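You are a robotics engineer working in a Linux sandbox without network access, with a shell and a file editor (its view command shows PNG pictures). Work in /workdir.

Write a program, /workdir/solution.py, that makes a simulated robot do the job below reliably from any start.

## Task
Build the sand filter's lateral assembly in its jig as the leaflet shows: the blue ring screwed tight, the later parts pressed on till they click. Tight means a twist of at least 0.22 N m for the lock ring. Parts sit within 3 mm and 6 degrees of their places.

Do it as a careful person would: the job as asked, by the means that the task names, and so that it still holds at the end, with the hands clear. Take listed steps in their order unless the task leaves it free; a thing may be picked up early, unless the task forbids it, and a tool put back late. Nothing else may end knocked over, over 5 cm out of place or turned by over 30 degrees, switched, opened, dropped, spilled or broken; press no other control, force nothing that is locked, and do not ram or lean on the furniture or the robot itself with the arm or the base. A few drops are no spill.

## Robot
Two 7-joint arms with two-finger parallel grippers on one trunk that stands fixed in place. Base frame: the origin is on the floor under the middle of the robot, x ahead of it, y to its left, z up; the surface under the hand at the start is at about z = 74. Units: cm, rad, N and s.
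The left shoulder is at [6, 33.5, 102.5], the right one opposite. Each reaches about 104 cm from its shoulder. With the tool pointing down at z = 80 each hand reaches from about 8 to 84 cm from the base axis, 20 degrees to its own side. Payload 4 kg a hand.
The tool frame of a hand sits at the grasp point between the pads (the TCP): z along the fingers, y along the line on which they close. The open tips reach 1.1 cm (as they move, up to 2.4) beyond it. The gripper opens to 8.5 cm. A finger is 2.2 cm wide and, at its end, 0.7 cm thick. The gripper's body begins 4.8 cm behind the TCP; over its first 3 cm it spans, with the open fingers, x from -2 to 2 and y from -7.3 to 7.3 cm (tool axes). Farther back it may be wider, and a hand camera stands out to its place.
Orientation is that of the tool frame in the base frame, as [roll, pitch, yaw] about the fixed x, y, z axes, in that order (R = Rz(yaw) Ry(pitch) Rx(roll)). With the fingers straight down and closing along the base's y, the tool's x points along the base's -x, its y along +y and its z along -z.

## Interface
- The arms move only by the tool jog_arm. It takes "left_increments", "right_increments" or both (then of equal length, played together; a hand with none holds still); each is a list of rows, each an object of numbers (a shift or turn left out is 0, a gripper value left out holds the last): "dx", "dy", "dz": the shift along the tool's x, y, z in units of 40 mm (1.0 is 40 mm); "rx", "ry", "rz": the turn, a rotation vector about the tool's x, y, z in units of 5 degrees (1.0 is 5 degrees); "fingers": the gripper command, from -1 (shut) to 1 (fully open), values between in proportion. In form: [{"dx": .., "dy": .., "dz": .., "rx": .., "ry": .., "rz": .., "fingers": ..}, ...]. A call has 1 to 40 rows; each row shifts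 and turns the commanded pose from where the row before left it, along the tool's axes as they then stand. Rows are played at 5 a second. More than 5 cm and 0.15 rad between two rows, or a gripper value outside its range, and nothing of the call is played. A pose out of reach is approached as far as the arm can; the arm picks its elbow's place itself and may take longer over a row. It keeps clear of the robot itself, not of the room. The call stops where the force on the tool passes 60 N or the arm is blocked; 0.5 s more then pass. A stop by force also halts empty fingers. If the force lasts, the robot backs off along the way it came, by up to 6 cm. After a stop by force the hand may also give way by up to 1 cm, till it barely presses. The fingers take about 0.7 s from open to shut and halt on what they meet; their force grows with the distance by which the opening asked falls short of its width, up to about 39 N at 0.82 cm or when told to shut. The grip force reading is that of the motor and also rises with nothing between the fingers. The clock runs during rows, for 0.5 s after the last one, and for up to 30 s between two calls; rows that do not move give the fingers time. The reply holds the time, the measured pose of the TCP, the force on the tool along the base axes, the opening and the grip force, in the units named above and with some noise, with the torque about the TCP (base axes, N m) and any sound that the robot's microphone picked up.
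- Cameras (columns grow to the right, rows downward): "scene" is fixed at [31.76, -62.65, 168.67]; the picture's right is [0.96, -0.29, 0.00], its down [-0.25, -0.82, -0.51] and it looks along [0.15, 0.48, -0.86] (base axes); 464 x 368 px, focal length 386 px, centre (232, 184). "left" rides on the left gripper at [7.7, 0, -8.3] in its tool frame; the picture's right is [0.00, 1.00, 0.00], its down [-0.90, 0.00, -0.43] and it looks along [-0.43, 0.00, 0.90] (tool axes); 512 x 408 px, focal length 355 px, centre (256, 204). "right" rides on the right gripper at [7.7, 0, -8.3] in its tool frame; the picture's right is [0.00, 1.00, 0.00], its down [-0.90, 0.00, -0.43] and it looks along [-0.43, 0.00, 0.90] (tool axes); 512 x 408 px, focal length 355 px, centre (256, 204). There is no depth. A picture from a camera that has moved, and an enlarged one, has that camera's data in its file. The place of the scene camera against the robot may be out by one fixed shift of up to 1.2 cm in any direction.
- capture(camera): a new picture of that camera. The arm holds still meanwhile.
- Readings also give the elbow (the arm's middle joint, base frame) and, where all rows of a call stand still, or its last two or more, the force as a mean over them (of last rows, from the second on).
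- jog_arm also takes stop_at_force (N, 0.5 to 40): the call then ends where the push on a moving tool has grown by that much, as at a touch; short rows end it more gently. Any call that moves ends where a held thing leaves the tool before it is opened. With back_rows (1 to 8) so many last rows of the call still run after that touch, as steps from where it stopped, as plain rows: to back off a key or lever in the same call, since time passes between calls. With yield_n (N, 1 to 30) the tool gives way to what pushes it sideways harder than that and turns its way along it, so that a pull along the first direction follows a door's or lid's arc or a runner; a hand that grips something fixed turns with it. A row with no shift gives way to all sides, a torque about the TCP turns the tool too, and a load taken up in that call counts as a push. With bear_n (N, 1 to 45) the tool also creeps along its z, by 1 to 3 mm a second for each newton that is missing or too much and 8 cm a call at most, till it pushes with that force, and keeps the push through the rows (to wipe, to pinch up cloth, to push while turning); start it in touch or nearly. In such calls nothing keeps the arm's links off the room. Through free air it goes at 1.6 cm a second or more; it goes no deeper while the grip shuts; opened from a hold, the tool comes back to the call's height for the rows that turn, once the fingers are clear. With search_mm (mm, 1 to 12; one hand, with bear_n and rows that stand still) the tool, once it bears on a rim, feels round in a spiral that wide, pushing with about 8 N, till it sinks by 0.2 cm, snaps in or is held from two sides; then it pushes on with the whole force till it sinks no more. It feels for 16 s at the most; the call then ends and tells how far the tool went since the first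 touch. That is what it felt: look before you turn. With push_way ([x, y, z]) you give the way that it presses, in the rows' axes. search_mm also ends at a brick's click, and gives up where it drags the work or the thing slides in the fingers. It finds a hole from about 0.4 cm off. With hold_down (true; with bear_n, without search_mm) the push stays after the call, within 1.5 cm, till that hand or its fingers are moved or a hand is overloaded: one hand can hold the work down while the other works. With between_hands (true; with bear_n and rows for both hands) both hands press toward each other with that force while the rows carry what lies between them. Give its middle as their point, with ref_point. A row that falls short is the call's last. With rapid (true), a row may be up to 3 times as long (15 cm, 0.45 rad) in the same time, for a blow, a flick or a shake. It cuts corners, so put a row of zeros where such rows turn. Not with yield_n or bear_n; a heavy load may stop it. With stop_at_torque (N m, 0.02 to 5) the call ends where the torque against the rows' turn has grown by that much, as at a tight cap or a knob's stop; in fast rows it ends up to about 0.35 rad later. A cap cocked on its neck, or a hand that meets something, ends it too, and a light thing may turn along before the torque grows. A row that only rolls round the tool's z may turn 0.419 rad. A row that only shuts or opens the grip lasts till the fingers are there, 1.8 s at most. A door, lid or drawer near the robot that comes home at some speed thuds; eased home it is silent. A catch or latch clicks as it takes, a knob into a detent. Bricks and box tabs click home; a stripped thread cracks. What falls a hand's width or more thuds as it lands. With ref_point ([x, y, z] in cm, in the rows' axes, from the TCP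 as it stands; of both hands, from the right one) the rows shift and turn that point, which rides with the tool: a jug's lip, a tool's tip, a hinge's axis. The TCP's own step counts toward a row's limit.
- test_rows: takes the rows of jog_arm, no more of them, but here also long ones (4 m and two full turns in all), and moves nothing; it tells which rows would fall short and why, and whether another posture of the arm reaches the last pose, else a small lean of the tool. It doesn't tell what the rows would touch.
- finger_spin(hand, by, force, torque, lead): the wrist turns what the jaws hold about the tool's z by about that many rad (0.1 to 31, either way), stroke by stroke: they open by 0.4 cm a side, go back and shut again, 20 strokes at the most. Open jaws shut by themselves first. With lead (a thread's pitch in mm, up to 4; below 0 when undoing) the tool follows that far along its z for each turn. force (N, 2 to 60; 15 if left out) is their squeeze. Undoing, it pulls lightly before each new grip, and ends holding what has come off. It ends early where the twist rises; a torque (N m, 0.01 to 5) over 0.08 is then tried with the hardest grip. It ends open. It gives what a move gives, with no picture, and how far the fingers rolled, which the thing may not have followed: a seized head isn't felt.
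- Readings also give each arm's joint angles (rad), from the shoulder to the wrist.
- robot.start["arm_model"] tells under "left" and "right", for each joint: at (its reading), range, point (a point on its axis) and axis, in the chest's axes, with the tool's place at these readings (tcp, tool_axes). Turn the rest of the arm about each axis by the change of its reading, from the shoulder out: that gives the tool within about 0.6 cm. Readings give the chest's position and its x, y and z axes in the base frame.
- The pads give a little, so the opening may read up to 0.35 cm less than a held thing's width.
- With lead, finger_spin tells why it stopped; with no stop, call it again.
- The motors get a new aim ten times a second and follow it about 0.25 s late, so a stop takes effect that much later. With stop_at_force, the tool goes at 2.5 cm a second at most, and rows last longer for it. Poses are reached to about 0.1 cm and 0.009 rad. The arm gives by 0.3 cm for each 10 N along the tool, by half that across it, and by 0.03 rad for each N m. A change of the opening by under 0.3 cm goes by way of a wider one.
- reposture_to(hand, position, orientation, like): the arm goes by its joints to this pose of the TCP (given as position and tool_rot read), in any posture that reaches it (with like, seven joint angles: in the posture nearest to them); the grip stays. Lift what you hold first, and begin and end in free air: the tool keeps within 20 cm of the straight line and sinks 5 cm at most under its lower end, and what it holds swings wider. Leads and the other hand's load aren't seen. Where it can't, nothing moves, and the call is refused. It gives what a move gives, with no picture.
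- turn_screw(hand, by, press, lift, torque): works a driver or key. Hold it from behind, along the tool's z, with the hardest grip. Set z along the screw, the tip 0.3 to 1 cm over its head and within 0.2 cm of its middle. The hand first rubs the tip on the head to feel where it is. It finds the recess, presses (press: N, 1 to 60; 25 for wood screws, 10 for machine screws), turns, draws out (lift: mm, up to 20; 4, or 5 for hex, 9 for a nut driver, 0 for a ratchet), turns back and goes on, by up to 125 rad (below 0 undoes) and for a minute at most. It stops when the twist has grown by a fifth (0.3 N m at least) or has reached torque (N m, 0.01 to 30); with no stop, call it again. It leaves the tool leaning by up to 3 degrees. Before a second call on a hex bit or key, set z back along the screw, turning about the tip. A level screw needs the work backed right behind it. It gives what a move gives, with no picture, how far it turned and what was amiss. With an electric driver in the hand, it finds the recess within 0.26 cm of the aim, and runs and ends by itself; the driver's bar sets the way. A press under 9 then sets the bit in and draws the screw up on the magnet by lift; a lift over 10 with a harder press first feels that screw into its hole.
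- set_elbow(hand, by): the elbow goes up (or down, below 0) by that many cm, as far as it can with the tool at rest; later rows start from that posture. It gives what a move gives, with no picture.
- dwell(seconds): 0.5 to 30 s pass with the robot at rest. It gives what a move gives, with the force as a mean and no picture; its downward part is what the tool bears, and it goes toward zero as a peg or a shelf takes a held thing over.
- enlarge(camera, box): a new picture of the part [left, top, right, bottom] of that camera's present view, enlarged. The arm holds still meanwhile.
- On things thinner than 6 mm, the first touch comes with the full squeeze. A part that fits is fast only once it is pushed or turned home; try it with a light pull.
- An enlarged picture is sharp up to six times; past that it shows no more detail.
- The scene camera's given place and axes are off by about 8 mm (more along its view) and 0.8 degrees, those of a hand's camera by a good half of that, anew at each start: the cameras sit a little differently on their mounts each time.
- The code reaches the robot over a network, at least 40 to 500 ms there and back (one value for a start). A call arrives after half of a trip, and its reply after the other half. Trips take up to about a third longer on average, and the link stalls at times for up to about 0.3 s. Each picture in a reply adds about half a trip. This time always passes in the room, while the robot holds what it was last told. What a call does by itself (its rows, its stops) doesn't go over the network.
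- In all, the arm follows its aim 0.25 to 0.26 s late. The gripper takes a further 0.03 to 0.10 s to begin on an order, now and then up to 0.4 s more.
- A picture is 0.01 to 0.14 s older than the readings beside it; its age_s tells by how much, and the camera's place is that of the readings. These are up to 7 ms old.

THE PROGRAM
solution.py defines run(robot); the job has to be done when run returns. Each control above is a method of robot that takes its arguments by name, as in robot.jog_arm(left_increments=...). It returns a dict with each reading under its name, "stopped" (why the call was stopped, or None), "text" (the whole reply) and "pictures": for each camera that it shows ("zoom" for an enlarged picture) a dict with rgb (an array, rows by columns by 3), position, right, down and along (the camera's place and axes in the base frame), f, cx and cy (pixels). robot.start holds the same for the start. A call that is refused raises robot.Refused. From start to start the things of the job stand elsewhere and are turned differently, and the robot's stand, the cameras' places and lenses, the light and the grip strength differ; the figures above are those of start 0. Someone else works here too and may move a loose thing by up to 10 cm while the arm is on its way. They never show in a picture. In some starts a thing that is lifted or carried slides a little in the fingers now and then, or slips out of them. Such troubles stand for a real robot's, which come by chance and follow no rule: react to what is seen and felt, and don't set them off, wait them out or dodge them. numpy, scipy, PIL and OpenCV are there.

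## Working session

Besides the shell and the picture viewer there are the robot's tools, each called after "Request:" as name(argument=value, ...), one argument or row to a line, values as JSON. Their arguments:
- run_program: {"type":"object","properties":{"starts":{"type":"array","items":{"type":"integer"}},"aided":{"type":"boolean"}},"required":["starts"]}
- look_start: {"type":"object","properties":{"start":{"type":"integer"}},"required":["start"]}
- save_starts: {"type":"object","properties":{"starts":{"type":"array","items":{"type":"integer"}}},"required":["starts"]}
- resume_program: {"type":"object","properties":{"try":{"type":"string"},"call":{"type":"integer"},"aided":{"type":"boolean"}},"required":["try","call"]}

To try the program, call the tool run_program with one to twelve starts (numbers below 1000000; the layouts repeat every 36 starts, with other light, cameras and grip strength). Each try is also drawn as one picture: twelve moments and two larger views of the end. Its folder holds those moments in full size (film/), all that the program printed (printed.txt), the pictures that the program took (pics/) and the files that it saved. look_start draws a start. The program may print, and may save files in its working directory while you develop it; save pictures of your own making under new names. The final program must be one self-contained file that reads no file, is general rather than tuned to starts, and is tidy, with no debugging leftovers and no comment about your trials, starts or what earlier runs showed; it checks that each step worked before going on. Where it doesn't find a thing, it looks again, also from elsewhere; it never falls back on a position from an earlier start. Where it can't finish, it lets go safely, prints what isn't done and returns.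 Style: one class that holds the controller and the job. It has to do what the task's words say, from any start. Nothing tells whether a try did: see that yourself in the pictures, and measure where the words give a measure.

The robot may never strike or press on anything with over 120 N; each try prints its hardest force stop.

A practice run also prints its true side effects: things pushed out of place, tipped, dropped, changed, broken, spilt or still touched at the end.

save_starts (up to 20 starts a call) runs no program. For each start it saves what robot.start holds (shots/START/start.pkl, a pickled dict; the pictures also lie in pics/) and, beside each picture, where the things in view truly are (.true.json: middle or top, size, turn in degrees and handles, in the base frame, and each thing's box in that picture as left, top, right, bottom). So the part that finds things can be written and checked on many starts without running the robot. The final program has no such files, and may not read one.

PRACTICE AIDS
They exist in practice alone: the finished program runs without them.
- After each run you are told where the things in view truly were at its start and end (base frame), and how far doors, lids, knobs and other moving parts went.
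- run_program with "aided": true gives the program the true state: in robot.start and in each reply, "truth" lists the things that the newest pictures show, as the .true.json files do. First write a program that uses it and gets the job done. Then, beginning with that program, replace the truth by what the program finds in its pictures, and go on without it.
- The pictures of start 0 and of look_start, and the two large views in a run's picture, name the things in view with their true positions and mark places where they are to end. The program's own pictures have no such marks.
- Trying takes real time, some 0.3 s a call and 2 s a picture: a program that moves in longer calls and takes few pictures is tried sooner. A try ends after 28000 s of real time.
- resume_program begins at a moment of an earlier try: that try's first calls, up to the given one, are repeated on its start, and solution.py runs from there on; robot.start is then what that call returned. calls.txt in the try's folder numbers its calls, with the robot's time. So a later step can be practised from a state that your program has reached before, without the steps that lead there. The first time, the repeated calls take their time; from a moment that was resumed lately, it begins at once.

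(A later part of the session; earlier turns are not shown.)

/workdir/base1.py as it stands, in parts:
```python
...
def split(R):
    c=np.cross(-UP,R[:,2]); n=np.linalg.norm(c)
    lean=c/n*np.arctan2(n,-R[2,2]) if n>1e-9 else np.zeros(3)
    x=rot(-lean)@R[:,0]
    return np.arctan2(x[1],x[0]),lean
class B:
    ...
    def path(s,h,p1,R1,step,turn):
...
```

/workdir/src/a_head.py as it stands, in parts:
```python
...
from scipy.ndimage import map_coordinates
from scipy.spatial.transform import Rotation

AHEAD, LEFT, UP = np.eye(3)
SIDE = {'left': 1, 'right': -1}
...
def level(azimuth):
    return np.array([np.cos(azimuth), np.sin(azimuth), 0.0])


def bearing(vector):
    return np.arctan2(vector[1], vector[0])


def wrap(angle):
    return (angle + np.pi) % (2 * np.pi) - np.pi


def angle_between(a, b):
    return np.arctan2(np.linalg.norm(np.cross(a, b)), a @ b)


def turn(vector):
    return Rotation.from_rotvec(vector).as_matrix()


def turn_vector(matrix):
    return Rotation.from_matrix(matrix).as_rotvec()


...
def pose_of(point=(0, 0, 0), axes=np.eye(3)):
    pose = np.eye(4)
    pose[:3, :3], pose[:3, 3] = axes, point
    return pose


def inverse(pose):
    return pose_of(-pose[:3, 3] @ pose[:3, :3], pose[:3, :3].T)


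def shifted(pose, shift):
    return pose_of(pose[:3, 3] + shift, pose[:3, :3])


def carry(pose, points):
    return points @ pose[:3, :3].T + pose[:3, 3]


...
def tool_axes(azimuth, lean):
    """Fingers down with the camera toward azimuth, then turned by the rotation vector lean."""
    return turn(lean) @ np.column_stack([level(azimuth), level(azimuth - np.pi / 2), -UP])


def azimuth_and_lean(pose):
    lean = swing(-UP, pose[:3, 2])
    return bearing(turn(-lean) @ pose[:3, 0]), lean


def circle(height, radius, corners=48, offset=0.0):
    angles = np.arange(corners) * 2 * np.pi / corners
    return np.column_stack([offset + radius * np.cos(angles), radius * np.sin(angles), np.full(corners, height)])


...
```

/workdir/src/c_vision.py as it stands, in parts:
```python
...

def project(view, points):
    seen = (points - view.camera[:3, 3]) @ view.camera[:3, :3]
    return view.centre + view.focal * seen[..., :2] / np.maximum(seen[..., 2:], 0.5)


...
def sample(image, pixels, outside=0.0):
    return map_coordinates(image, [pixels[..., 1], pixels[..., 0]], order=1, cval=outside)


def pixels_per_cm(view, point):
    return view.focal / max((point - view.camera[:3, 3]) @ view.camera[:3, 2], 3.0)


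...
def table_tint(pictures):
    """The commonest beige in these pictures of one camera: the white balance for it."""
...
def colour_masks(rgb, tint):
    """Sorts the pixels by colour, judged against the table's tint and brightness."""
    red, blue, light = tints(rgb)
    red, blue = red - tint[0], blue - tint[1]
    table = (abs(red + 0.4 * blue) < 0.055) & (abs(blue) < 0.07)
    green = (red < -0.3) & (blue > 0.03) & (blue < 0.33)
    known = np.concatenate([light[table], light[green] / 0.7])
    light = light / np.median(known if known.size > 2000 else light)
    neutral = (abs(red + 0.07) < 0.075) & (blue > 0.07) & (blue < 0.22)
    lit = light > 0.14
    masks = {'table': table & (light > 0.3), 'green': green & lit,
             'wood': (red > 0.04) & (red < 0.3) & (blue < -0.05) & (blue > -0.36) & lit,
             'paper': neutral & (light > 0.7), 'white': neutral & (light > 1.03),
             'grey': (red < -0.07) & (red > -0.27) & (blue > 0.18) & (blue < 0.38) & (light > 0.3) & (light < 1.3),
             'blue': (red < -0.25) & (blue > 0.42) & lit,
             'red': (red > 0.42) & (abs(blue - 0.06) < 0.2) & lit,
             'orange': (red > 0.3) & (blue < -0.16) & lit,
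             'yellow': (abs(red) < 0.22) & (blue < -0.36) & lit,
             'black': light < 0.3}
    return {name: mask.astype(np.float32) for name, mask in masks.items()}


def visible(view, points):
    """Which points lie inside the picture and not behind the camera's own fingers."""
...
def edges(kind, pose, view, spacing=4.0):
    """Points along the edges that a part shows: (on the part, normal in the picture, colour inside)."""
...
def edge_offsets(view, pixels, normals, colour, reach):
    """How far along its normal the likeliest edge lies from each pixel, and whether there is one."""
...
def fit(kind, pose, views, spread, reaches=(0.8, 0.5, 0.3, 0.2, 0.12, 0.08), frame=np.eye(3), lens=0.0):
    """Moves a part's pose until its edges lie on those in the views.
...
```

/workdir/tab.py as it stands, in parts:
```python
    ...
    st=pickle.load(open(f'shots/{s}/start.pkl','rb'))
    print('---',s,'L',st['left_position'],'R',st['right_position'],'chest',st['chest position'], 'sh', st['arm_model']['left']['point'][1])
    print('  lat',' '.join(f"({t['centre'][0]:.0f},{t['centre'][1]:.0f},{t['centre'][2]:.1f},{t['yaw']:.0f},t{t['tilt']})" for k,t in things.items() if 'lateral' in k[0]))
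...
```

```bash
cd /workdir && python3 - <<'E'
import re
p='src/c_vision.py'; s=open(p).read()
s=s.replace("""    return map_coordinates(image, [pixels[..., 1], pixels[..., 0]], order=1, cval=outside)""","""    return map_coordinates(image, [pixels[..., 1], pixels[..., 0]], float, order=1, cval=outside)""")
s=s.replace("mask.astype(np.float32) for name","mask.astype(np.uint8) for name")
s=s.replace("""def project(view, points):""","""def camera_pose(picture):
    axes = np.column_stack([picture[name] for name in ('right', 'down', 'along')])
    return pose_of(picture['position'], Rotation.from_matrix(axes).as_matrix())


def make_view(picture, mount, tint, tool, opening):
    \"\"\"A hand camera's picture with all that measuring in it takes; mount corrects the camera's pose.\"\"\"
    rgb = np.asarray(picture['rgb'])
    return Record(rgb=rgb, soft=8 * np.log(cv2.GaussianBlur(rgb.astype(np.float32), (0, 0), 0.8) + 40),
                  masks=colour_masks(rgb, tint), camera=camera_pose(picture) @ mount, focal=picture['f'],
                  centre=np.array([picture['cx'], picture['cy']]) - 0.5, tool=tool, opening=opening)


def project(view, points):""")
open(p,'w').write(s)
E
cat > src/d_search.py <<'E'
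# ---------------------------------------------------------------- finding things

def find_jig(views, table):
    """The middle of the green disc, or None."""
    x, y = np.meshgrid(np.arange(10, 110, 0.5), np.arange(-70, 70, 0.5), indexing='ij')
    spots = np.column_stack([x.ravel(), y.ravel(), np.full(x.size, table + JIG_HEIGHT)])
    green, seen = np.zeros(x.size), np.zeros(x.size)
    for view in views:
        shown = visible(view, spots)
        green += shown * sample(view.masks['green'], project(view, spots))
        seen += shown
    radius = np.hypot(*np.mgrid[-40:41, -40:41]) / 2
    disc = ((radius > 7) & (radius < JIG_RADIUS)) * 1.0 - ((radius > JIG_RADIUS) & (radius < JIG_RADIUS + 3))
    match = cv2.filter2D((green / np.maximum(seen, 1)).reshape(x.shape), -1, disc / np.sum(disc > 0))
    return spots[match.argmax()] if match.max() > 0.5 else None


def match_hub(view, pose):
    """How well the hub's lit top faces match the picture, and the pixel of its middle where they do."""
    size = 12 / pixels_per_cm(view, pose[:3, 3])
    picture = cv2.resize(view.rgb[..., 0], None, fx=size, fy=size, interpolation=cv2.INTER_AREA)
    middle = project(view, pose[:3, 3])
    faces = np.zeros((161, 161), np.uint8)
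    cv2.fillPoly(faces, [np.round(16 * ((project(view, carry(pose, rim)) - middle) * size + 80)).astype(np.int32)
                         for rim in HUB.rims], 255, cv2.LINE_AA, 4)
    picture, faces = (cv2.GaussianBlur(image.astype(np.float32), (0, 0), 1) for image in (picture, faces))
    _, score, _, corner = cv2.minMaxLoc(cv2.matchTemplate(picture, faces, cv2.TM_CCOEFF_NORMED))
    return score, (np.array(corner) + 80.5) / size - 0.5


def calibrate(views, guess):
    """Fits the hub and the camera's mounting to views of the hub from several sides.

    Returns the hub's pose, the correction of the camera's pose and the share of edges found.
    """
    turned = [guess @ pose_of(axes=turn(UP * angle)) for angle in np.radians(np.arange(0, 360, 5))]
    hub = max(turned, key=lambda pose: sum(match_hub(view, pose)[0] for view in views))
    pixels = [match_hub(view, hub)[1] for view in views]
    cameras = [view.camera for view in views]

    def misfit(change):
        for view, camera in zip(views, cameras):
            view.camera = camera @ pose_of(change[3:6], turn(change[6:]))
        errors = [(project(view, hub[:3, 3] + change[:3]) - pixel) / pixels_per_cm(view, hub[:3, 3])
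                  for view, pixel in zip(views, pixels)]
        return np.concatenate([np.ravel(errors) / 0.06, change / np.repeat([3, 0.5, 0.01], 3)])

    change = least_squares(misfit, np.zeros(9), loss='soft_l1').x
    misfit(change)
    hub, share = fit(HUB, shifted(hub, change[:3]), views, np.array([0.5, 0.5, 0.5, 0.002, 0.002, 0.1]),
                     reaches=(0.3, 0.3, 0.2, 0.2, 0.12, 0.08, 0.08), lens=1.0)
    return hub, inverse(cameras[0]) @ views[0].camera, share


E
sed -i 's/^from scipy.spatial.transform import Rotation/from scipy.optimize import least_squares\nfrom scipy.spatial.transform import Rotation/' src/a_head.py
cat > src/e_control.py <<'E'
class Assembler:
    """Moves the arms, keeps what is known about the table and builds the assembly."""

    def __init__(self, robot):
        self.robot, self.reply = robot, robot.start
        self.table = 74.0
        self.shoulder, self.aim, self.lens, self.mount, self.tint, self.optics = {}, {}, {}, {}, {}, {}
        for hand in SIDE:
            picture = robot.start['pictures'][hand]
            self.shoulder[hand] = np.add(robot.start['chest position'], robot.start['arm_model'][hand]['point'][1])
            self.aim[hand] = self.tool(hand)
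            self.lens[hand] = inverse(self.tool(hand)) @ camera_pose(picture)
            self.optics[hand] = picture
            self.mount[hand] = np.eye(4)
            self.tint[hand] = table_tint([picture['rgb']])

    # ------------------------------------------------------------ moving

    def tool(self, hand):
        axes = Rotation.from_euler('xyz', self.reply[hand + '_tool_rot']).as_matrix()
        return pose_of(self.reply[hand + '_position'], axes)

    def width(self, hand):
        return self.reply[hand + '_gripper_width']

    def posture(self, hand, pose):
        """The wrist's distance from the shoulder, its bend and its roll, with the elbow up."""
        reach = pose[:3, 3] - WRIST * pose[:3, 2] - self.shoulder[hand]
        distance = np.linalg.norm(reach)
        across = level(bearing(reach) + np.pi / 2)
        cosine = np.clip((distance ** 2 + FOREARM ** 2 - UPPER_ARM ** 2) / (2 * distance * FOREARM), -1, 1)
        forearm = (cosine * reach - np.sqrt(1 - cosine ** 2) * np.cross(reach, across)) / distance
        hinge = np.cross(forearm, pose[:3, 2])
        sense = 1 if hinge @ across > 0 else -1
        outward = sense * np.cross(pose[:3, 2], hinge)
        return distance, sense * angle_between(forearm, pose[:3, 2]), bearing(outward @ pose[:3, :3])

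    def strain(self, hand, pose):
        """Nothing in an easy posture, about 1 at the edge of the arm's range and steeply more past it."""
        distance, bend, roll = self.posture(hand, pose)
        excess = np.array([(distance - 66) / 6, (32 - distance) / 6, (bend - 1.55) / 0.35, (0.65 - bend) / 0.4,
                           (abs(roll) - 2.1) / 0.6])
        return np.sum(np.maximum(excess, 0) ** 2 + 60 * np.maximum(excess - 1, 0))

    def within_reach(self, hand, pose):
        """The pose, shifted on the level as far as the arm's range demands."""
        reach = pose[:3, 3] - WRIST * pose[:3, 2] - self.shoulder[hand]
        flat = np.hypot(*reach[:2])
        allowed = np.sqrt(np.maximum(np.array([26.0, 72.5]) ** 2 - reach[2] ** 2, 18 ** 2))
        return shifted(pose, (np.clip(flat, *allowed) - flat) * level(bearing(reach)))

    def route(self, hand, start, goal, step=4.0):
        """Poses along a straight line, turning the way round that the wrist's range allows."""
        (azimuth, lean), (last_azimuth, last_lean) = azimuth_and_lean(start), azimuth_and_lean(goal)
        shift, sweep = goal[:3, 3] - start[:3, 3], wrap(last_azimuth - azimuth)

        def between(share):
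            return pose_of(start[:3, 3] + share * shift,
                           tool_axes(azimuth + share * sweep, lean + share * (last_lean - lean)))

        if abs(sweep) + np.linalg.norm(shift) / 30 > 0.4:
            rolls = np.unwrap([self.posture(hand, between(share))[2] for share in np.linspace(0, 1, 12)])
            roll = -SIDE[hand] * self.reply[hand + '_joint angles'][6]
            roll += wrap(rolls[0] - roll) + rolls[-1] - rolls[0]
            sweep -= 2 * np.pi * round(roll / (2 * np.pi))
        turning = np.hypot(sweep, np.linalg.norm(last_lean - lean))
        count = int(np.ceil(max(np.linalg.norm(shift) / step, turning / 0.13, 1)))
        return [between(share) for share in np.arange(1, count + 1) / count]

    def play(self, hand, poses, opening=None, **options):
        """Leads the tool through the poses; tells whether it went all the way."""
        for first in range(0, len(poses), 40):
            rows, last = [], self.aim[hand]
            for pose in poses[first:first + 40]:
                step, last = inverse(last) @ pose, pose
                values = np.concatenate([step[:3, 3] / 4, np.degrees(turn_vector(step[:3, :3])) / 5])
                rows.append(dict(zip(('dx', 'dy', 'dz', 'rx', 'ry', 'rz'), values.tolist())))
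            if opening is not None:
                rows[0]['fingers'] = float(min(opening / 4.25 - 1, 1))
            self.reply = self.robot.jog_arm(**{hand + '_increments': rows}, **options)
            error = inverse(last) @ self.tool(hand)
            twist = turn_vector(error[:3, :3])
            astray = self.reply['stopped'] or np.linalg.norm(error[:3, 3]) > 0.35 or np.linalg.norm(twist) > 0.02
            share = 1.0 if astray else 0.3
            self.aim[hand] = last @ pose_of(share * error[:3, 3], turn(share * twist))
            if self.reply['stopped']:
                return False
        return True

    def glide(self, hand, goal, step=4.0, **options):
        return self.play(hand, self.route(hand, self.aim[hand], goal, step) + [goal], **options)

    # ------------------------------------------------------------ looking

    def look(self, hand, point=None, radius=None):
        """A view through the hand's camera; with a point, enlarged to what lies within radius of it."""
        if point is None:
            picture = self.robot.capture(camera=hand)['pictures'][hand]
        else:
            optics = self.optics[hand]
            seen = carry(inverse(self.tool(hand) @ self.lens[hand] @ self.mount[hand]), point)
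            half = np.array([optics['cx'], optics['cy']])
            span = half * min(radius / seen[2] * optics['f'] / half[1], 1)
            middle = np.clip(half + optics['f'] * seen[:2] / seen[2], span, 2 * half - span)
            box = np.round(np.concatenate([middle - span, middle + span])).astype(int).tolist()
            picture = self.robot.enlarge(camera=hand, box=box)['pictures']['zoom']
        return make_view(picture, self.mount[hand], self.tint[hand], self.tool(hand), self.width(hand))

    def vantage(self, hand, point, distance, roll=0.0, lean=0.0, aside=0.0):
        """An easy pose from which the camera sees the point, aside cm off the middle of its picture."""
        heading = bearing(point - self.shoulder[hand])
        target = carry(self.lens[hand], np.array([aside, -0.1 * distance, distance]))
        poses = []
        for outward in np.arange(-0.3, 0.8, 0.1):
            axes = tool_axes(heading + roll, outward * level(heading - np.pi / 2))
            pose = pose_of(point - axes @ target, axes)
            poses.append((self.strain(hand, pose) + 2 * (outward - lean) ** 2, pose))
        return self.within_reach(hand, min(poses, key=lambda entry: entry[0])[1])

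    def park(self, hand):
        point = self.shoulder[hand] + np.array([32, 22 * SIDE[hand], 12])
        self.travel(hand, pose_of(point, tool_axes(SIDE[hand] * 0.6, np.zeros(3))))

    def travel(self, hand, goal, opening=None):
        start = self.aim[hand]
        height = max(start[2, 3], goal[2, 3])
        over = [shifted(pose, UP * (height - pose[2, 3])) for pose in (start, goal)]
        way = self.route(hand, start, over[0]) + self.route(hand, *over) + self.route(hand, over[1], goal)
        return self.play(hand, [self.within_reach(hand, pose) for pose in way] + [goal], opening)

    def survey_views(self, hand):
        views = []
        for x, y, lean in ((36, 46, 0.1), (38, 13, 0.1), (68, 11, 0.45), (66, 42, 0.45)):
            self.travel(hand, self.vantage(hand, np.array([x, SIDE[hand] * y, self.table]), 54, 0, lean), 8.5)
            views.append(self.look(hand))
        return views

    def calibrate_hand(self, hand, jig):
        guess = pose_of(jig + UP * (HUB_HEIGHT - JIG_HEIGHT))
        views = []
        for distance, roll, lean, aside in ((33, 0, 0.4, 0), (48, 0.3, 0.5, 18), (35, 2.0, 0.1, -8), (46, 0, 0.0, -18), (35, -2.0, 0.1, 8)):
            self.travel(hand, self.vantage(hand, guess[:3, 3], distance, roll, lean, aside))
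            views.append(self.look(hand, guess[:3, 3], 9.5))
        return calibrate(views, guess)
E
cat > build.py <<'E'
import sys,glob
s=''.join(open(f).read() for f in sorted(glob.glob('/workdir/src/*.py')))
for a in sys.argv[1:]: s+='\n\n'+open(a).read()
open('/workdir/solution.py','w').write(s)
E
cat > dev_rec.py <<'E'
import pickle as _pk, time as _time
class _Rec:
    def __init__(s, robot):
        s.robot=robot; s.start=robot.start; s.Refused=robot.Refused; s.n=0
        s.f=open('log.pkl','wb'); s.put('start',{},robot.start,True)
    def put(s,name,kw,r,full=False):
        r=dict(r)
        if not full and r.get('pictures'): r['pictures']={k:{a:b for a,b in p.items() if a!='rgb'} for k,p in r['pictures'].items()}
        _pk.dump((s.n,name,kw,r),s.f); s.f.flush()
    def __getattr__(s,name):
        fn=getattr(s.robot,name)
        def call(**kw):
            try: r=fn(**kw)
            except s.Refused as e:
                print('REFUSED',name,str(e)[:200]); s.put('refused',kw,{'text':str(e)}); raise
            s.n+=1; s.put(name,kw,r); return r
        return call
E
cat > dev_survey.py <<'E'
def run(robot):
    np.set_printoptions(precision=3,suppress=True,linewidth=200)
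    t0=_time.time()
    a=Assembler(_Rec(robot))
    a.park('right'); 
    views=a.survey_views('left'); a.park('left')
    views+=a.survey_views('right')
    jig=find_jig(views,a.table); print('jig',jig,a.reply['clock'])
    for hand in ('right','left'):
        hub,mount,share=a.calibrate_hand(hand,jig)
        print(hand,hub[:3,3],round(np.degrees(bearing(hub[:3,0])),2),mount[:3,3],turn_vector(mount[:3,:3]),round(share,2))
        a.park(hand)
    print(a.reply['clock'],_time.time()-t0)
E
python3 build.py dev_rec.py dev_survey.py && python3 - <<'E'
import pickle,numpy as np
exec(open('/workdir/solution.py').read())
np.set_printoptions(precision=2,suppress=True,linewidth=200)
class R: start=pickle.load(open('/workdir/shots/0/start.pkl','rb'))
a=Assembler(R)
for hand in SIDE:
  for x, y, lean in ((36, 46, 0.1), (38, 13, 0.1), (68, 11, 0.45), (66, 42, 0.45)):
    p=a.vantage(hand, np.array([x, SIDE[hand] * y, 74]), 54, 0, lean); print(hand,p[:3,3],p[:3,2],np.array(a.posture(hand,p)),round(a.strain(hand,p),2),(p@a.lens[hand])[:3,3])
for hub in ((44.5,-5.5),(62,10)):
  for distance, roll, lean, aside in ((33, 0, 0.4, 0), (48, 0.3, 0.5, 18), (35, 2.0, 0.1, -8), (46, 0, 0.0, -18), (35, -2.0, 0.1, 8)):
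    p=a.vantage(hand, np.array([*hub,78.5]), distance, roll, lean, aside); print(hand,p[:3,3],p[:3,2],np.array(a.posture(hand,p)),round(a.strain(hand,p),2))
E
```

```text
left [ 37.89  46.79 118.02] [ 0.18  0.08 -0.98] [53.97  1.5  -0.  ] 0.0 [ 43.28  49.07 127.69]
left [ 39.73  11.89 118.02] [ 0.17 -0.11 -0.98] [57.08  1.5  -0.  ] 0.0 [ 44.67   8.77 127.69]
left [ 61.67  13.31 117.55] [ 0.37 -0.13 -0.92] [64.23  1.32 -0.  ] 0.0 [ 65.26  12.04 128.19]
left [ 59.33  41.07 117.55] [ 0.39  0.05 -0.92] [60.39  1.26 -0.  ] 0.0 [ 63.1   41.63 128.19]
right [ 37.91 -46.79 117.99] [ 0.18 -0.08 -0.98] [54.01  1.49 -0.  ] 0.0 [ 43.34 -48.98 127.69]
right [ 39.74 -11.88 117.99] [ 0.17  0.11 -0.98] [57.11  1.49 -0.  ] 0.0 [ 44.64  -8.68 127.69]
right [ 61.69 -13.29 117.53] [ 0.37  0.13 -0.92] [64.29  1.32 -0.  ] 0.0 [ 65.25 -11.93 128.19]
right [ 59.35 -41.06 117.53] [ 0.39 -0.05 -0.92] [60.46  1.26 -0.  ] 0.0 [ 63.13 -41.53 128.19]
right [ 40.    -8.8  100.95] [ 0.32  0.23 -0.92] [40.39  0.67  0.  ] 0.0
right [ 20.65   1.61 112.42] [ 0.39  0.28 -0.88] [45.65  1.11 -0.67] 0.0
right [ 42.68   2.12 103.68] [ 0.08  0.06 -1.  ] [57.82  1.27  1.85] 0.0
right [ 55.82 -19.54 114.56] [ 0.16  0.12 -0.98] [62.66  1.48  0.4 ] 0.0
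right [ 51.15  -9.58 103.66] [ 0.08  0.06 -1.  ] [57.79  1.27 -1.85] 0.0
right [ 57.6    6.56 100.95] [ 0.31  0.24 -0.92] [59.78  0.91  0.  ] 0.0
right [ 37.94  16.35 112.42] [ 0.38  0.29 -0.88] [58.75  1.05 -0.22] 0.0
right [ 55.94  14.46 103.77] [ 0.23  0.18 -0.96] [67.67  1.28  1.87] 0.08
right [ 65.31 -10.23 113.21] [ 0.38  0.29 -0.88] [62.53  1.11  0.42] 0.0
right [ 64.78   3.03 103.75] [ 0.23  0.18 -0.96] [67.64  1.28 -1.87] 0.07
```

```bash
cd /workdir && sed -i 's/((33, 0, 0.4, 0), (48, 0.3, 0.5, 18), (35, 2.0, 0.1, -8), (46, 0, 0.0, -18), (35, -2.0, 0.1, 8))/((33, 0, 0.4, 0), (48, 0, 0.2, 16), (35, 2.0, 0.1, -8), (46, 0, 0.1, -16), (35, -2.0, 0.1, 8))/' src/e_control.py && python3 build.py dev_rec.py dev_survey.py
```

```text
(no output)
```

Request:
run_program(
  starts=[8,2,16],
  aided=true,
)

```text
start 8: the program ran to its end; ended at 106 s after 40 calls; force stops 0; side effects: none; picture: runs/015_start8/film.png
truly, at the start (base frame, cm): slotted lateral middle [31.9, 26.0, 75.8], turned 71.0 degrees; slotted lateral middle [63.0, 56.3, 75.2], turned 14.0 degrees; slotted lateral middle [44.4, 34.8, 76.1], turned 90.0 degrees; slotted lateral middle [49.0, 33.6, 76.1], turned -88.0 degrees; slotted lateral middle [44.4, -12.0, 76.1], turned -89.0 degrees; slotted lateral middle [31.9, -22.9, 75.2], turned 94.0 degrees; slotted lateral middle [49.2, -16.8, 76.1], turned -90.0 degrees; slotted lateral middle [54.0, -16.9, 76.1], turned -90.0 degrees; hub cover middle [61.0, 36.1, 74.9], turned 19.0 degrees; lock ring middle [36.1, 53.0, 74.8], turned 64.0 degrees; standpipe middle [61.6, -6.9, 78.0], turned 172.0 degrees; air bleed tube middle [71.4, -11.8, 82.0], turned -111.0 degrees; bleed screen middle [61.8, -8.9, 75.3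], turned 126.0 degrees; diffuser cup middle [56.5, -29.3, 76.5], turned 0.0 degrees; sand shield middle [46.2, 52.3, 75.4], turned 21.0 degrees; lateral board middle [46.8, -16.8, 74.6], turned -90.0 degrees
truly, at the end (base frame, cm): slotted lateral middle [31.9, 26.0, 75.8], turned 71.0 degrees; slotted lateral middle [63.0, 56.3, 75.2], turned 14.0 degrees; slotted lateral middle [44.4, 34.8, 76.1], turned 90.0 degrees; slotted lateral middle [49.0, 33.6, 76.1], turned -88.0 degrees; slotted lateral middle [44.4, -12.0, 76.1], turned -89.0 degrees; slotted lateral middle [31.9, -22.9, 75.2], turned 94.0 degrees; slotted lateral middle [49.2, -16.8, 76.1], turned -90.0 degrees; slotted lateral middle [54.0, -16.9, 76.1], turned -90.0 degrees; hub cover middle [61.0, 36.1, 74.9], turned 19.0 degrees; lock ring middle [36.1, 53.0, 74.8], turned 64.0 degrees; standpipe middle [61.6, -6.9, 78.0], turned 172.0 degrees; air bleed tube middle [71.4, -11.8, 82.0], turned -111.0 degrees; diffuser cup middle [56.5, -29.3, 76.5], turned 0.0 degrees; sand shield middle [46.2, 52.3, 75.4], turned 21.0 degrees; sample tube middle [45.5, 65.0, 77.8], turned -90.0 degrees; stirrer middle [54.5, 68.5, 79.2], turned -90.0 degrees
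jig [49.5  9.5 75.2] 38.6
right [49.402  9.524 78.538] -179.98 [0.074 0.164 0.431] [-0.005 -0.006  0.003] 0.93
left [49.399  9.597 78.52 ] 179.97 [-0.146 -0.251 -0.934] [-0.003  0.003 -0.004] 0.88
106.1 107.07621932029724

start 2: the program ran to its end; ended at 99 s after 40 calls; force stops 0; side effects: none; picture: runs/015_start2/film.png
truly, at the start (base frame, cm): slotted lateral middle [51.9, 38.3, 75.2], turned 33.0 degrees; slotted lateral middle [50.4, 19.5, 76.1], turned 95.0 degrees; slotted lateral middle [42.1, 12.0, 75.2], turned 109.0 degrees; slotted lateral middle [76.6, 32.4, 75.2], turned 103.0 degrees; slotted lateral middle [46.9, -46.1, 75.2], turned -8.0 degrees; slotted lateral middle [57.2, -26.0, 76.1], turned 177.0 degrees; slotted lateral middle [77.3, -13.2, 75.2], turned 32.0 degrees; slotted lateral middle [53.6, -45.1, 75.3], turned -43.0 degrees; hub cover middle [73.8, 18.3, 74.9], turned -80.0 degrees; lock ring middle [67.3, 32.4, 74.8], turned -82.0 degrees; standpipe middle [59.7, -15.9, 84.7], turned -90.0 degrees; air bleed tube middle [73.7, -29.5, 82.0], turned -101.0 degrees; bleed screen middle [66.1, -49.5, 75.3], turned 17.0 degrees; diffuser cup middle [74.3, -47.6, 76.5], turned -45.0 degrees; sand shield middle [67.4, 41.3, 75.4], turned 55.0 degrees; filter hub middle [59.5, -5.5, 78.5], turned -90.0 degrees
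truly, at the end (base frame, cm): slotted lateral middle [51.9, 38.3, 75.2], turned 33.0 degrees; slotted lateral middle [50.4, 19.5, 76.1], turned 95.0 degrees; slotted lateral middle [42.1, 12.0, 75.2], turned 109.0 degrees; slotted lateral middle [76.6, 32.4, 75.2], turned 103.0 degrees; slotted lateral middle [46.9, -46.1, 75.2], turned -8.0 degrees; slotted lateral middle [57.2, -26.0, 76.1], turned 177.0 degrees; slotted lateral middle [77.3, -13.2, 75.2], turned 32.0 degrees; slotted lateral middle [53.6, -45.1, 75.3], turned -43.0 degrees; hub cover middle [73.8, 18.3, 74.9], turned -80.0 degrees; lock ring middle [67.3, 32.4, 74.8], turned -82.0 degrees; standpipe middle [59.7, -15.9, 84.7], turned -90.0 degrees; air bleed tube middle [73.7, -29.5, 82.0], turned -101.0 degrees; bleed screen middle [66.1, -49.5, 75.3], turned 17.0 degrees; diffuser cup middle [74.3, -47.6, 76.5], turned -45.0 degrees; sand shield middle [67.4, 41.3, 75.4], turned 55.0 degrees; red stopper middle [47.5, 57.5, 75.1], turned -90.0 degrees
jig [59.5 -6.  75.2] 36.1
right [59.539 -5.498 78.453] -179.96 [-0.099  0.116 -0.076] [ 0.007 -0.005 -0.005] 0.92
left [59.646 -5.571 78.192] -179.94 [0.179 0.251 0.19 ] [-0.     0.003 -0.006] 0.88
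98.7 103.67176222801208

start 16: the program ran to its end; ended at 109 s after 40 calls; force stops 0; side effects: none; picture: runs/015_start16/film.png
truly, at the start (base frame, cm): slotted lateral middle [50.9, 26.7, 76.1], turned 92.0 degrees; slotted lateral middle [48.0, 8.3, 75.2], turned -110.0 degrees; slotted lateral middle [60.3, 16.4, 75.2], turned -172.0 degrees; slotted lateral middle [85.7, 38.5, 75.2], turned 9.0 degrees; slotted lateral middle [51.7, -13.8, 75.2], turned 132.0 degrees; slotted lateral middle [46.4, -27.0, 75.2], turned 85.0 degrees; slotted lateral middle [59.5, -39.7, 75.2], turned 160.0 degrees; slotted lateral middle [65.7, -26.0, 76.1], turned -90.0 degrees; hub cover middle [78.2, 25.0, 74.9], turned -53.0 degrees; lock ring middle [50.3, 43.7, 74.8], turned 35.0 degrees; standpipe middle [85.8, -33.5, 83.5], turned -127.0 degrees; air bleed tube middle [81.0, -15.7, 82.0], turned -96.0 degrees; bleed screen middle [70.5, -40.3, 75.3], turned -75.0 degrees; diffuser cup middle [78.1, -33.7, 76.5], turned -11.0 degrees; sand shield middle [61.1, 44.2, 75.4], turned 176.0 degrees; lateral board middle [58.5, -26.0, 74.6], turned -90.0 degrees
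truly, at the end (base frame, cm): slotted lateral middle [50.9, 26.7, 76.1], turned 92.0 degrees; slotted lateral middle [48.0, 8.3, 75.2], turned -110.0 degrees; slotted lateral middle [60.3, 16.4, 75.2], turned -172.0 degrees; slotted lateral middle [85.7, 38.5, 75.2], turned 9.0 degrees; slotted lateral middle [51.7, -13.8, 75.2], turned 132.0 degrees; slotted lateral middle [46.4, -27.0, 75.2], turned 85.0 degrees; slotted lateral middle [59.5, -39.7, 75.2], turned 160.0 degrees; slotted lateral middle [65.7, -26.0, 76.1], turned -90.0 degrees; hub cover middle [78.2, 25.0, 74.9], turned -53.0 degrees; lock ring middle [50.3, 43.7, 74.8], turned 35.0 degrees; standpipe middle [85.8, -33.5, 83.5], turned -127.0 degrees; air bleed tube middle [81.0, -15.7, 82.0], turned -96.0 degrees; bleed screen middle [70.5, -40.3, 75.3], turned -75.0 degrees; diffuser cup middle [78.1, -33.7, 76.5], turned -11.0 degrees; sand shield middle [61.1, 44.2, 75.4], turned 176.0 degrees; teal stopper middle [52.5, 56.0, 75.1], turned -90.0 degrees
jig [64.5 -0.5 75.2] 40.0
right [64.521 -0.401 78.369] -179.99 [-0.009  0.255  0.733] [ 0.001 -0.002 -0.006] 0.94
left [64.468 -0.441 78.369] -179.98 [-0.322 -0.045 -0.739] [-0.    -0.003  0.006] 0.89
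108.4 110.47502541542053
```

```bash
cd /workdir && cat > dv.py <<'E'
import pickle,glob,sys,os,time,json
for f in sorted(glob.glob('/workdir/src/*.py')):
    pass
exec(''.join(open(f).read() for f in sorted(glob.glob('/workdir/src/*.py'))))
np.set_printoptions(precision=3,suppress=True,linewidth=220)
def load(run):
    d=glob.glob(f'/workdir/runs/{run:03d}_*')[0] if isinstance(run,int) else '/workdir/runs/'+run
    L=[]
    with open(d+'/log.pkl','rb') as f:
        while True:
            try: L.append(pickle.load(f))
            except Exception: break
    return d,L
def pic(d,n,r):
    (k,p),=r['pictures'].items()
    p=dict(p); fs=glob.glob(f'{d}/pics/{n:03d}_*.png'); p['rgb']=cv2.imread(fs[0])[...,::-1].copy(); return p
def tool_of(r,h): return pose_of(r[h+'_position'],Rotation.from_euler('xyz',r[h+'_tool_rot']).as_matrix())
def allviews(run,mount=None,only=None):
    d,L=load(run); st=L[0][3]; last=st; out=[]
    tint={h:table_tint([st['pictures'][h]['rgb']]) for h in SIDE}
    for n,name,kw,r in L[1:]:
        if name in('capture','enlarge'):
            h=kw['camera']
            if h=='scene' or (only and n not in only): continue
            v=make_view(pic(d,n,r),(mount or {}).get(h,np.eye(4)),tint[h],tool_of(last,h),last[h+'_gripper_width']); v.hand=h; v.n=n; v.zoom=name=='enlarge'; v.truth=r.get('truth'); out.append(v)
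        elif name!='refused' and 'left_position' in r: last=r
    return out
def draw(kind,pose,view,im=None):
    im=view.rgb.copy() if im is None else im
    for pts,n,c in edges(kind,pose,view):
        px=project(view,carry(pose,pts)); off,ok=edge_offsets(view,px,n,c,max(2,0.1*pixels_per_cm(view,pose[:3,3])))
        for p,o,k in zip(px,off,ok):
            cv2.circle(im,tuple(np.round(p*16).astype(int).tolist()),10,(0,255,0) if k and abs(o)<max(.8,.05*pixels_per_cm(view,pose[:3,3])) else (255,0,255),-1,shift=4)
    return im
def sheet(ims,cols=4,out='v/a.png',scale=1):
    ims=list(ims); ims+=[np.zeros_like(ims[0])]*(-len(ims)%cols)
    M=np.vstack([np.hstack(ims[i:i+cols]) for i in range(0,len(ims),cols)])
    if scale!=1: M=cv2.resize(M,None,fx=scale,fy=scale,interpolation=cv2.INTER_AREA)
    cv2.imwrite('/workdir/'+out,M[...,::-1])
E
cat > t1.py <<'E'
from dv import *
for run,H in (('015_start8',(49.5,9.5)),('015_start2',(59.5,-5.5)),('015_start16',(64.5,-0.5))):
    V=allviews(run); ims=[]
    for h in SIDE:
        vs=[v for v in V if v.zoom and v.hand==h]; c0=vs[0].camera.copy()
        hub,m,s=calibrate(vs,pose_of([*H,78.5]))
        print(run,h,hub[:3,3]-[*H,78.5],m[:3,3],turn_vector(m[:3,:3]),round(s,2))
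        for k in range(2):
            hub,s=fit(HUB,hub,vs,np.array([.5,.5,.5,.002,.002,.1]),reaches=(.12,.08,.08,.08),lens=1.); m=inverse(c0)@vs[0].camera
        print('   more',hub[:3,3]-[*H,78.5],m[:3,3],turn_vector(m[:3,:3]),round(s,2))
        for v in vs:
            p,s=fit(HUB,hub,[v],np.array([.5,.5,.5,1e-5,1e-5,.1]),reaches=(.12,.08,.08))
            print('      ',(p[:3,3]-hub[:3,3])@v.camera[:3,:3],round(s,2),end='')
            ims.append(draw(HUB,hub,v))
        print()
    if '2' in run[-1]: sheet(ims,4,scale=.9)
E
python3 t1.py
```

```text
Traceback (most recent call last):
  File "/workdir/t1.py", line 3, in <module>
    V=allviews(run); ims=[]
  File "/workdir/dv.py", line 25, in allviews
    v=make_view(pic(d,n,r),(mount or {}).get(h,np.eye(4)),tint[h],tool_of(last,h),last[h+'_gripper_width']); v.hand=h; v.n=n; v.zoom=name=='enlarge'; v.truth=r.get('truth'); out.append(v)
                ~~~^^^^^^^
  File "/workdir/dv.py", line 16, in pic
    p=dict(p); fs=glob.glob(f'{d}/pics/{n:03d}_*.png'); p['rgb']=cv2.imread(fs[0])[...,::-1].copy(); return p
                                                                            ~~^^^
IndexError: list index out of range
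```

View /workdir/v/a.png

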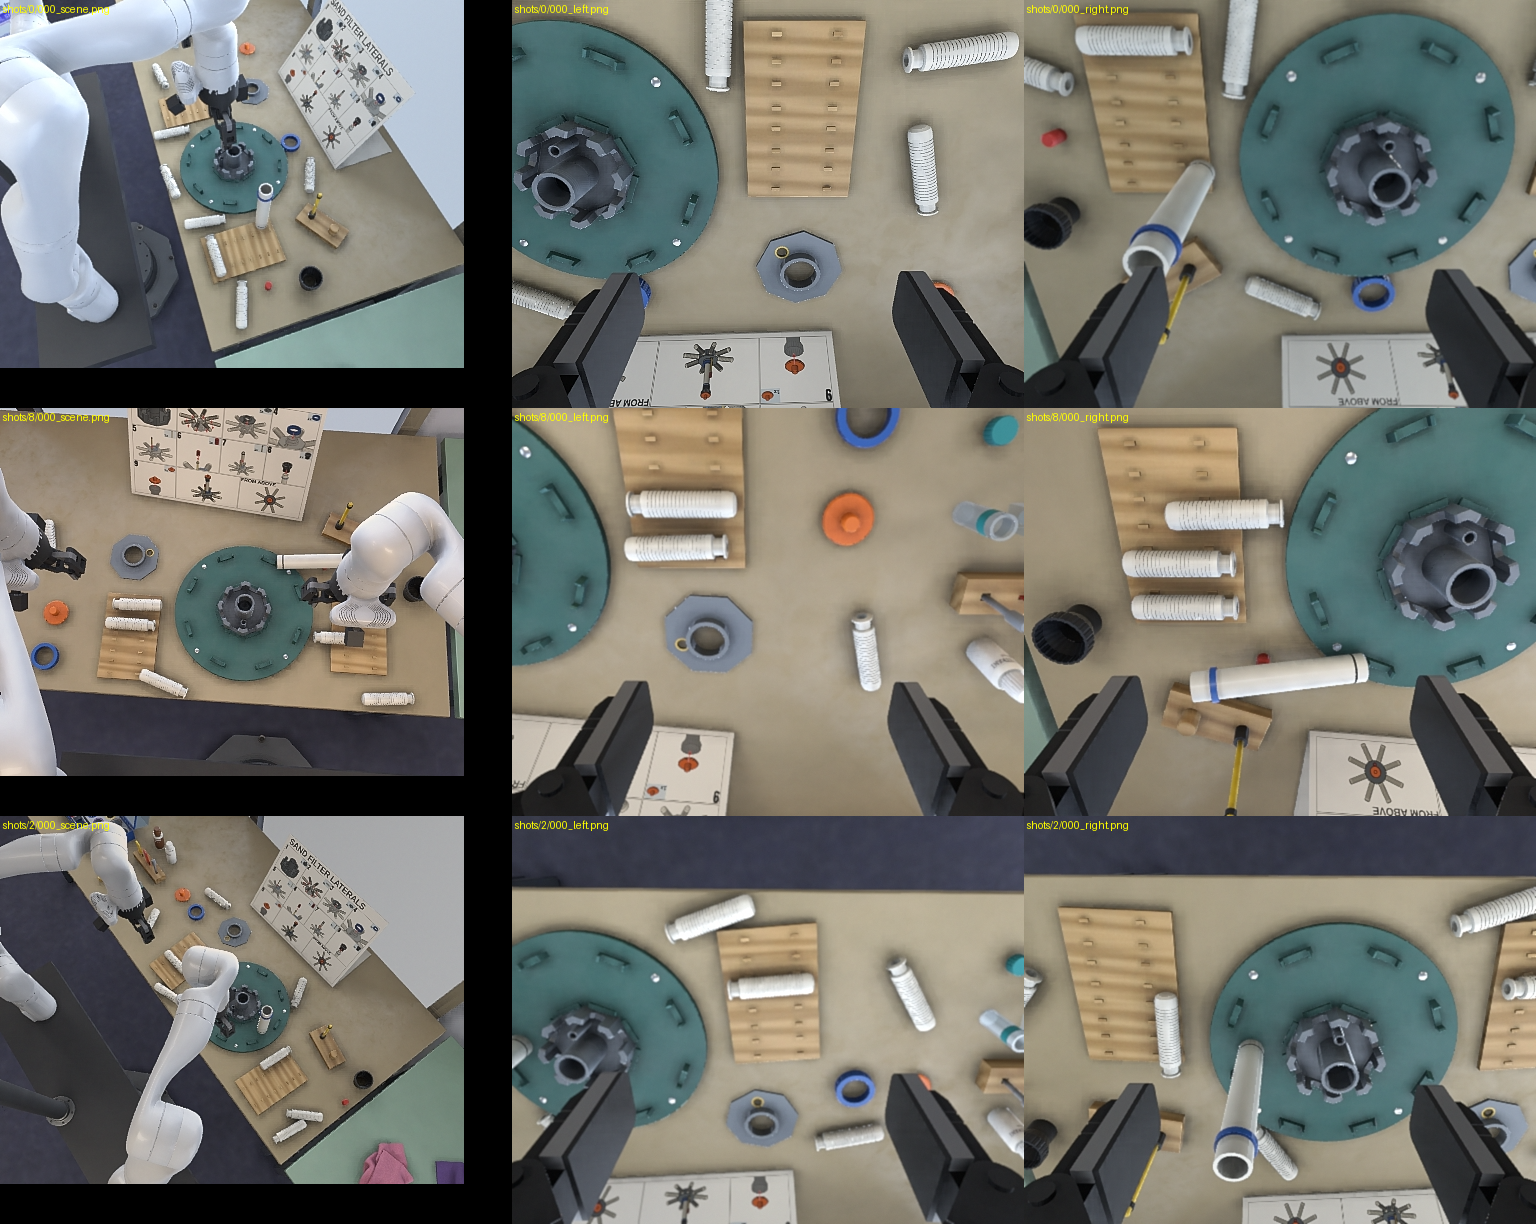

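```bash
cd /workdir && ls runs/015_start8/pics | tr '\n' ' '; cat runs/015_start8/calls.txt | tr '\n' ';'
```

```text
000_left.json 000_left.png 000_right.json 000_right.png 000_scene.json 000_scene.png 005_left.json 005_left.png 007_left.json 007_left.png 010_left.json 010_left.png 012_left.json 012_left.png 016_right.json 016_right.png 019_right.json 019_right.png 021_right.json 021_right.png 024_right.json 024_right.png 027_zoom.json 027_zoom.png 029_zoom.json 029_zoom.png 032_zoom.json 032_zoom.png 035_zoom.json 035_zoom.png 038_zoom.json 038_zoom.png 042_zoom.json 042_zoom.png 045_zoom.json 045_zoom.png 048_zoom.json 048_zoom.png 051_zoom.json 051_zoom.png 054_zoom.json 054_zoom.png 1 7.8 s jog_arm;2 14.2 s jog_arm;3 14.4 s capture;4 17.8 s jog_arm;5 18.1 s capture;6 20.8 s jog_arm;7 21.0 s capture;8 23.9 s jog_arm;9 24.2 s capture;10 27.1 s jog_arm;11 29.0 s jog_arm;12 29.2 s capture;13 32.6 s jog_arm;14 32.8 s capture;15 35.5 s jog_arm;16 35.7 s capture;17 38.6 s jog_arm;18 38.9 s capture;19 44.5 s jog_arm;20 44.8 s enlarge;21 47.9 s jog_arm;22 48.1 s enlarge;23 53.2 s jog_arm;24 53.5 s enlarge;25 58.6 s jog_arm;26 58.8 s enlarge;27 63.9 s jog_arm;28 64.2 s enlarge;29 71.7 s jog_arm;30 75.9 s jog_arm;31 76.1 s enlarge;32 79.2 s jog_arm;33 79.5 s enlarge;34 84.8 s jog_arm;35 85.0 s enlarge;36 90.1 s jog_arm;37 90.3 s enlarge;38 95.5 s jog_arm;39 95.7 s enlarge;40 106.1 s jog_arm;
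```

```bash
cd /workdir && python3 - <<'E'
s=open('dv.py').read()
s=s.replace("""    return d,L
""","""    fs=sorted((f for f in glob.glob(d+'/pics/*.png') if not os.path.basename(f).startswith('000')),key=lambda f:int(os.path.basename(f).split('_')[0]))
    it=iter(fs)
    for n,name,kw,r in L[1:]:
        if name in('capture','enlarge'): r['file']=next(it,None)
    return d,L
""")
s=s.replace("""fs=glob.glob(f'{d}/pics/{n:03d}_*.png'); p['rgb']=cv2.imread(fs[0])""","""p['rgb']=cv2.imread(r['file'])""")
open('dv.py','w').write(s)
E
python3 t1.py
```

```text
015_start8 left [-0.101  0.097  0.02 ] [-0.146 -0.251 -0.934] [-0.003  0.003 -0.004] 0.88
   more [-0.103  0.098  0.033] [-0.145 -0.249 -0.947] [-0.003  0.002 -0.004] 0.88
       [ 0.001  0.002 -0.038] 0.91       [ 0.015 -0.004  0.04 ] 0.91       [-0.008 -0.006  0.03 ] 0.87       [ 0.009  0.005 -0.023] 0.86       [-0.01   0.007 -0.021] 0.89
015_start8 right [-0.098  0.024  0.038] [0.074 0.164 0.431] [-0.005 -0.006  0.003] 0.93
   more [-0.094  0.029  0.012] [0.079 0.152 0.456] [-0.005 -0.006  0.003] 0.92
       [ 0.006  0.005 -0.062] 0.96       [-0.029  0.005 -0.068] 0.9       [-0.005 -0.006  0.014] 0.92       [ 0.01   0.003 -0.016] 0.92       [-0.028  0.01  -0.076] 0.9
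015_start2 left [ 0.151 -0.074 -0.326] [0.179 0.241 0.208] [-0.     0.003 -0.006] 0.88
   more [ 0.159 -0.081 -0.356] [0.175 0.226 0.236] [-0.001  0.003 -0.006] 0.88
       [ 0.     0.003 -0.041] 0.93       [-0.018  0.001 -0.041] 0.88       [-0.008 -0.001  0.017] 0.83       [ 0.001 -0.     0.001] 0.86       [-0.003  0.003 -0.014] 0.87
015_start2 right [ 0.041  0.003 -0.055] [-0.1    0.113 -0.068] [ 0.007 -0.005 -0.005] 0.92
   more [ 0.038  0.001 -0.04 ] [-0.1    0.119 -0.083] [ 0.007 -0.005 -0.005] 0.92
       [-0.004  0.    -0.008] 0.98       [0.005 0.001 0.013] 0.94       [ 0.007  0.004 -0.012] 0.93       [-0.001 -0.003  0.001] 0.93       [ 0.006 -0.004  0.01 ] 0.83
015_start16 left [-0.032  0.059 -0.131] [-0.322 -0.045 -0.739] [-0.    -0.003  0.006] 0.89
   more [-0.071  0.083 -0.002] [-0.317  0.023 -0.868] [-0.    -0.003  0.006] 0.9
       [ 0.008  0.003 -0.026] 0.94       [ 0.006 -0.005  0.016] 0.9       [-0.013 -0.011  0.034] 0.84       [0.001 0.004 0.001] 0.91       [-0.009  0.009 -0.011] 0.9
015_start16 right [ 0.021  0.099 -0.131] [-0.009  0.255  0.733] [ 0.001 -0.002 -0.006] 0.94
   more [ 0.04  0.11 -0.19] [-0.006  0.228  0.794] [ 0.001 -0.002 -0.006] 0.94
       [ 0.003  0.005 -0.043] 0.96       [-0.01  -0.001 -0.013] 0.93       [ 0.004  0.001 -0.019] 0.93       [ 0.016  0.003 -0.027] 0.95       [-0.015  0.008 -0.045] 0.92
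```

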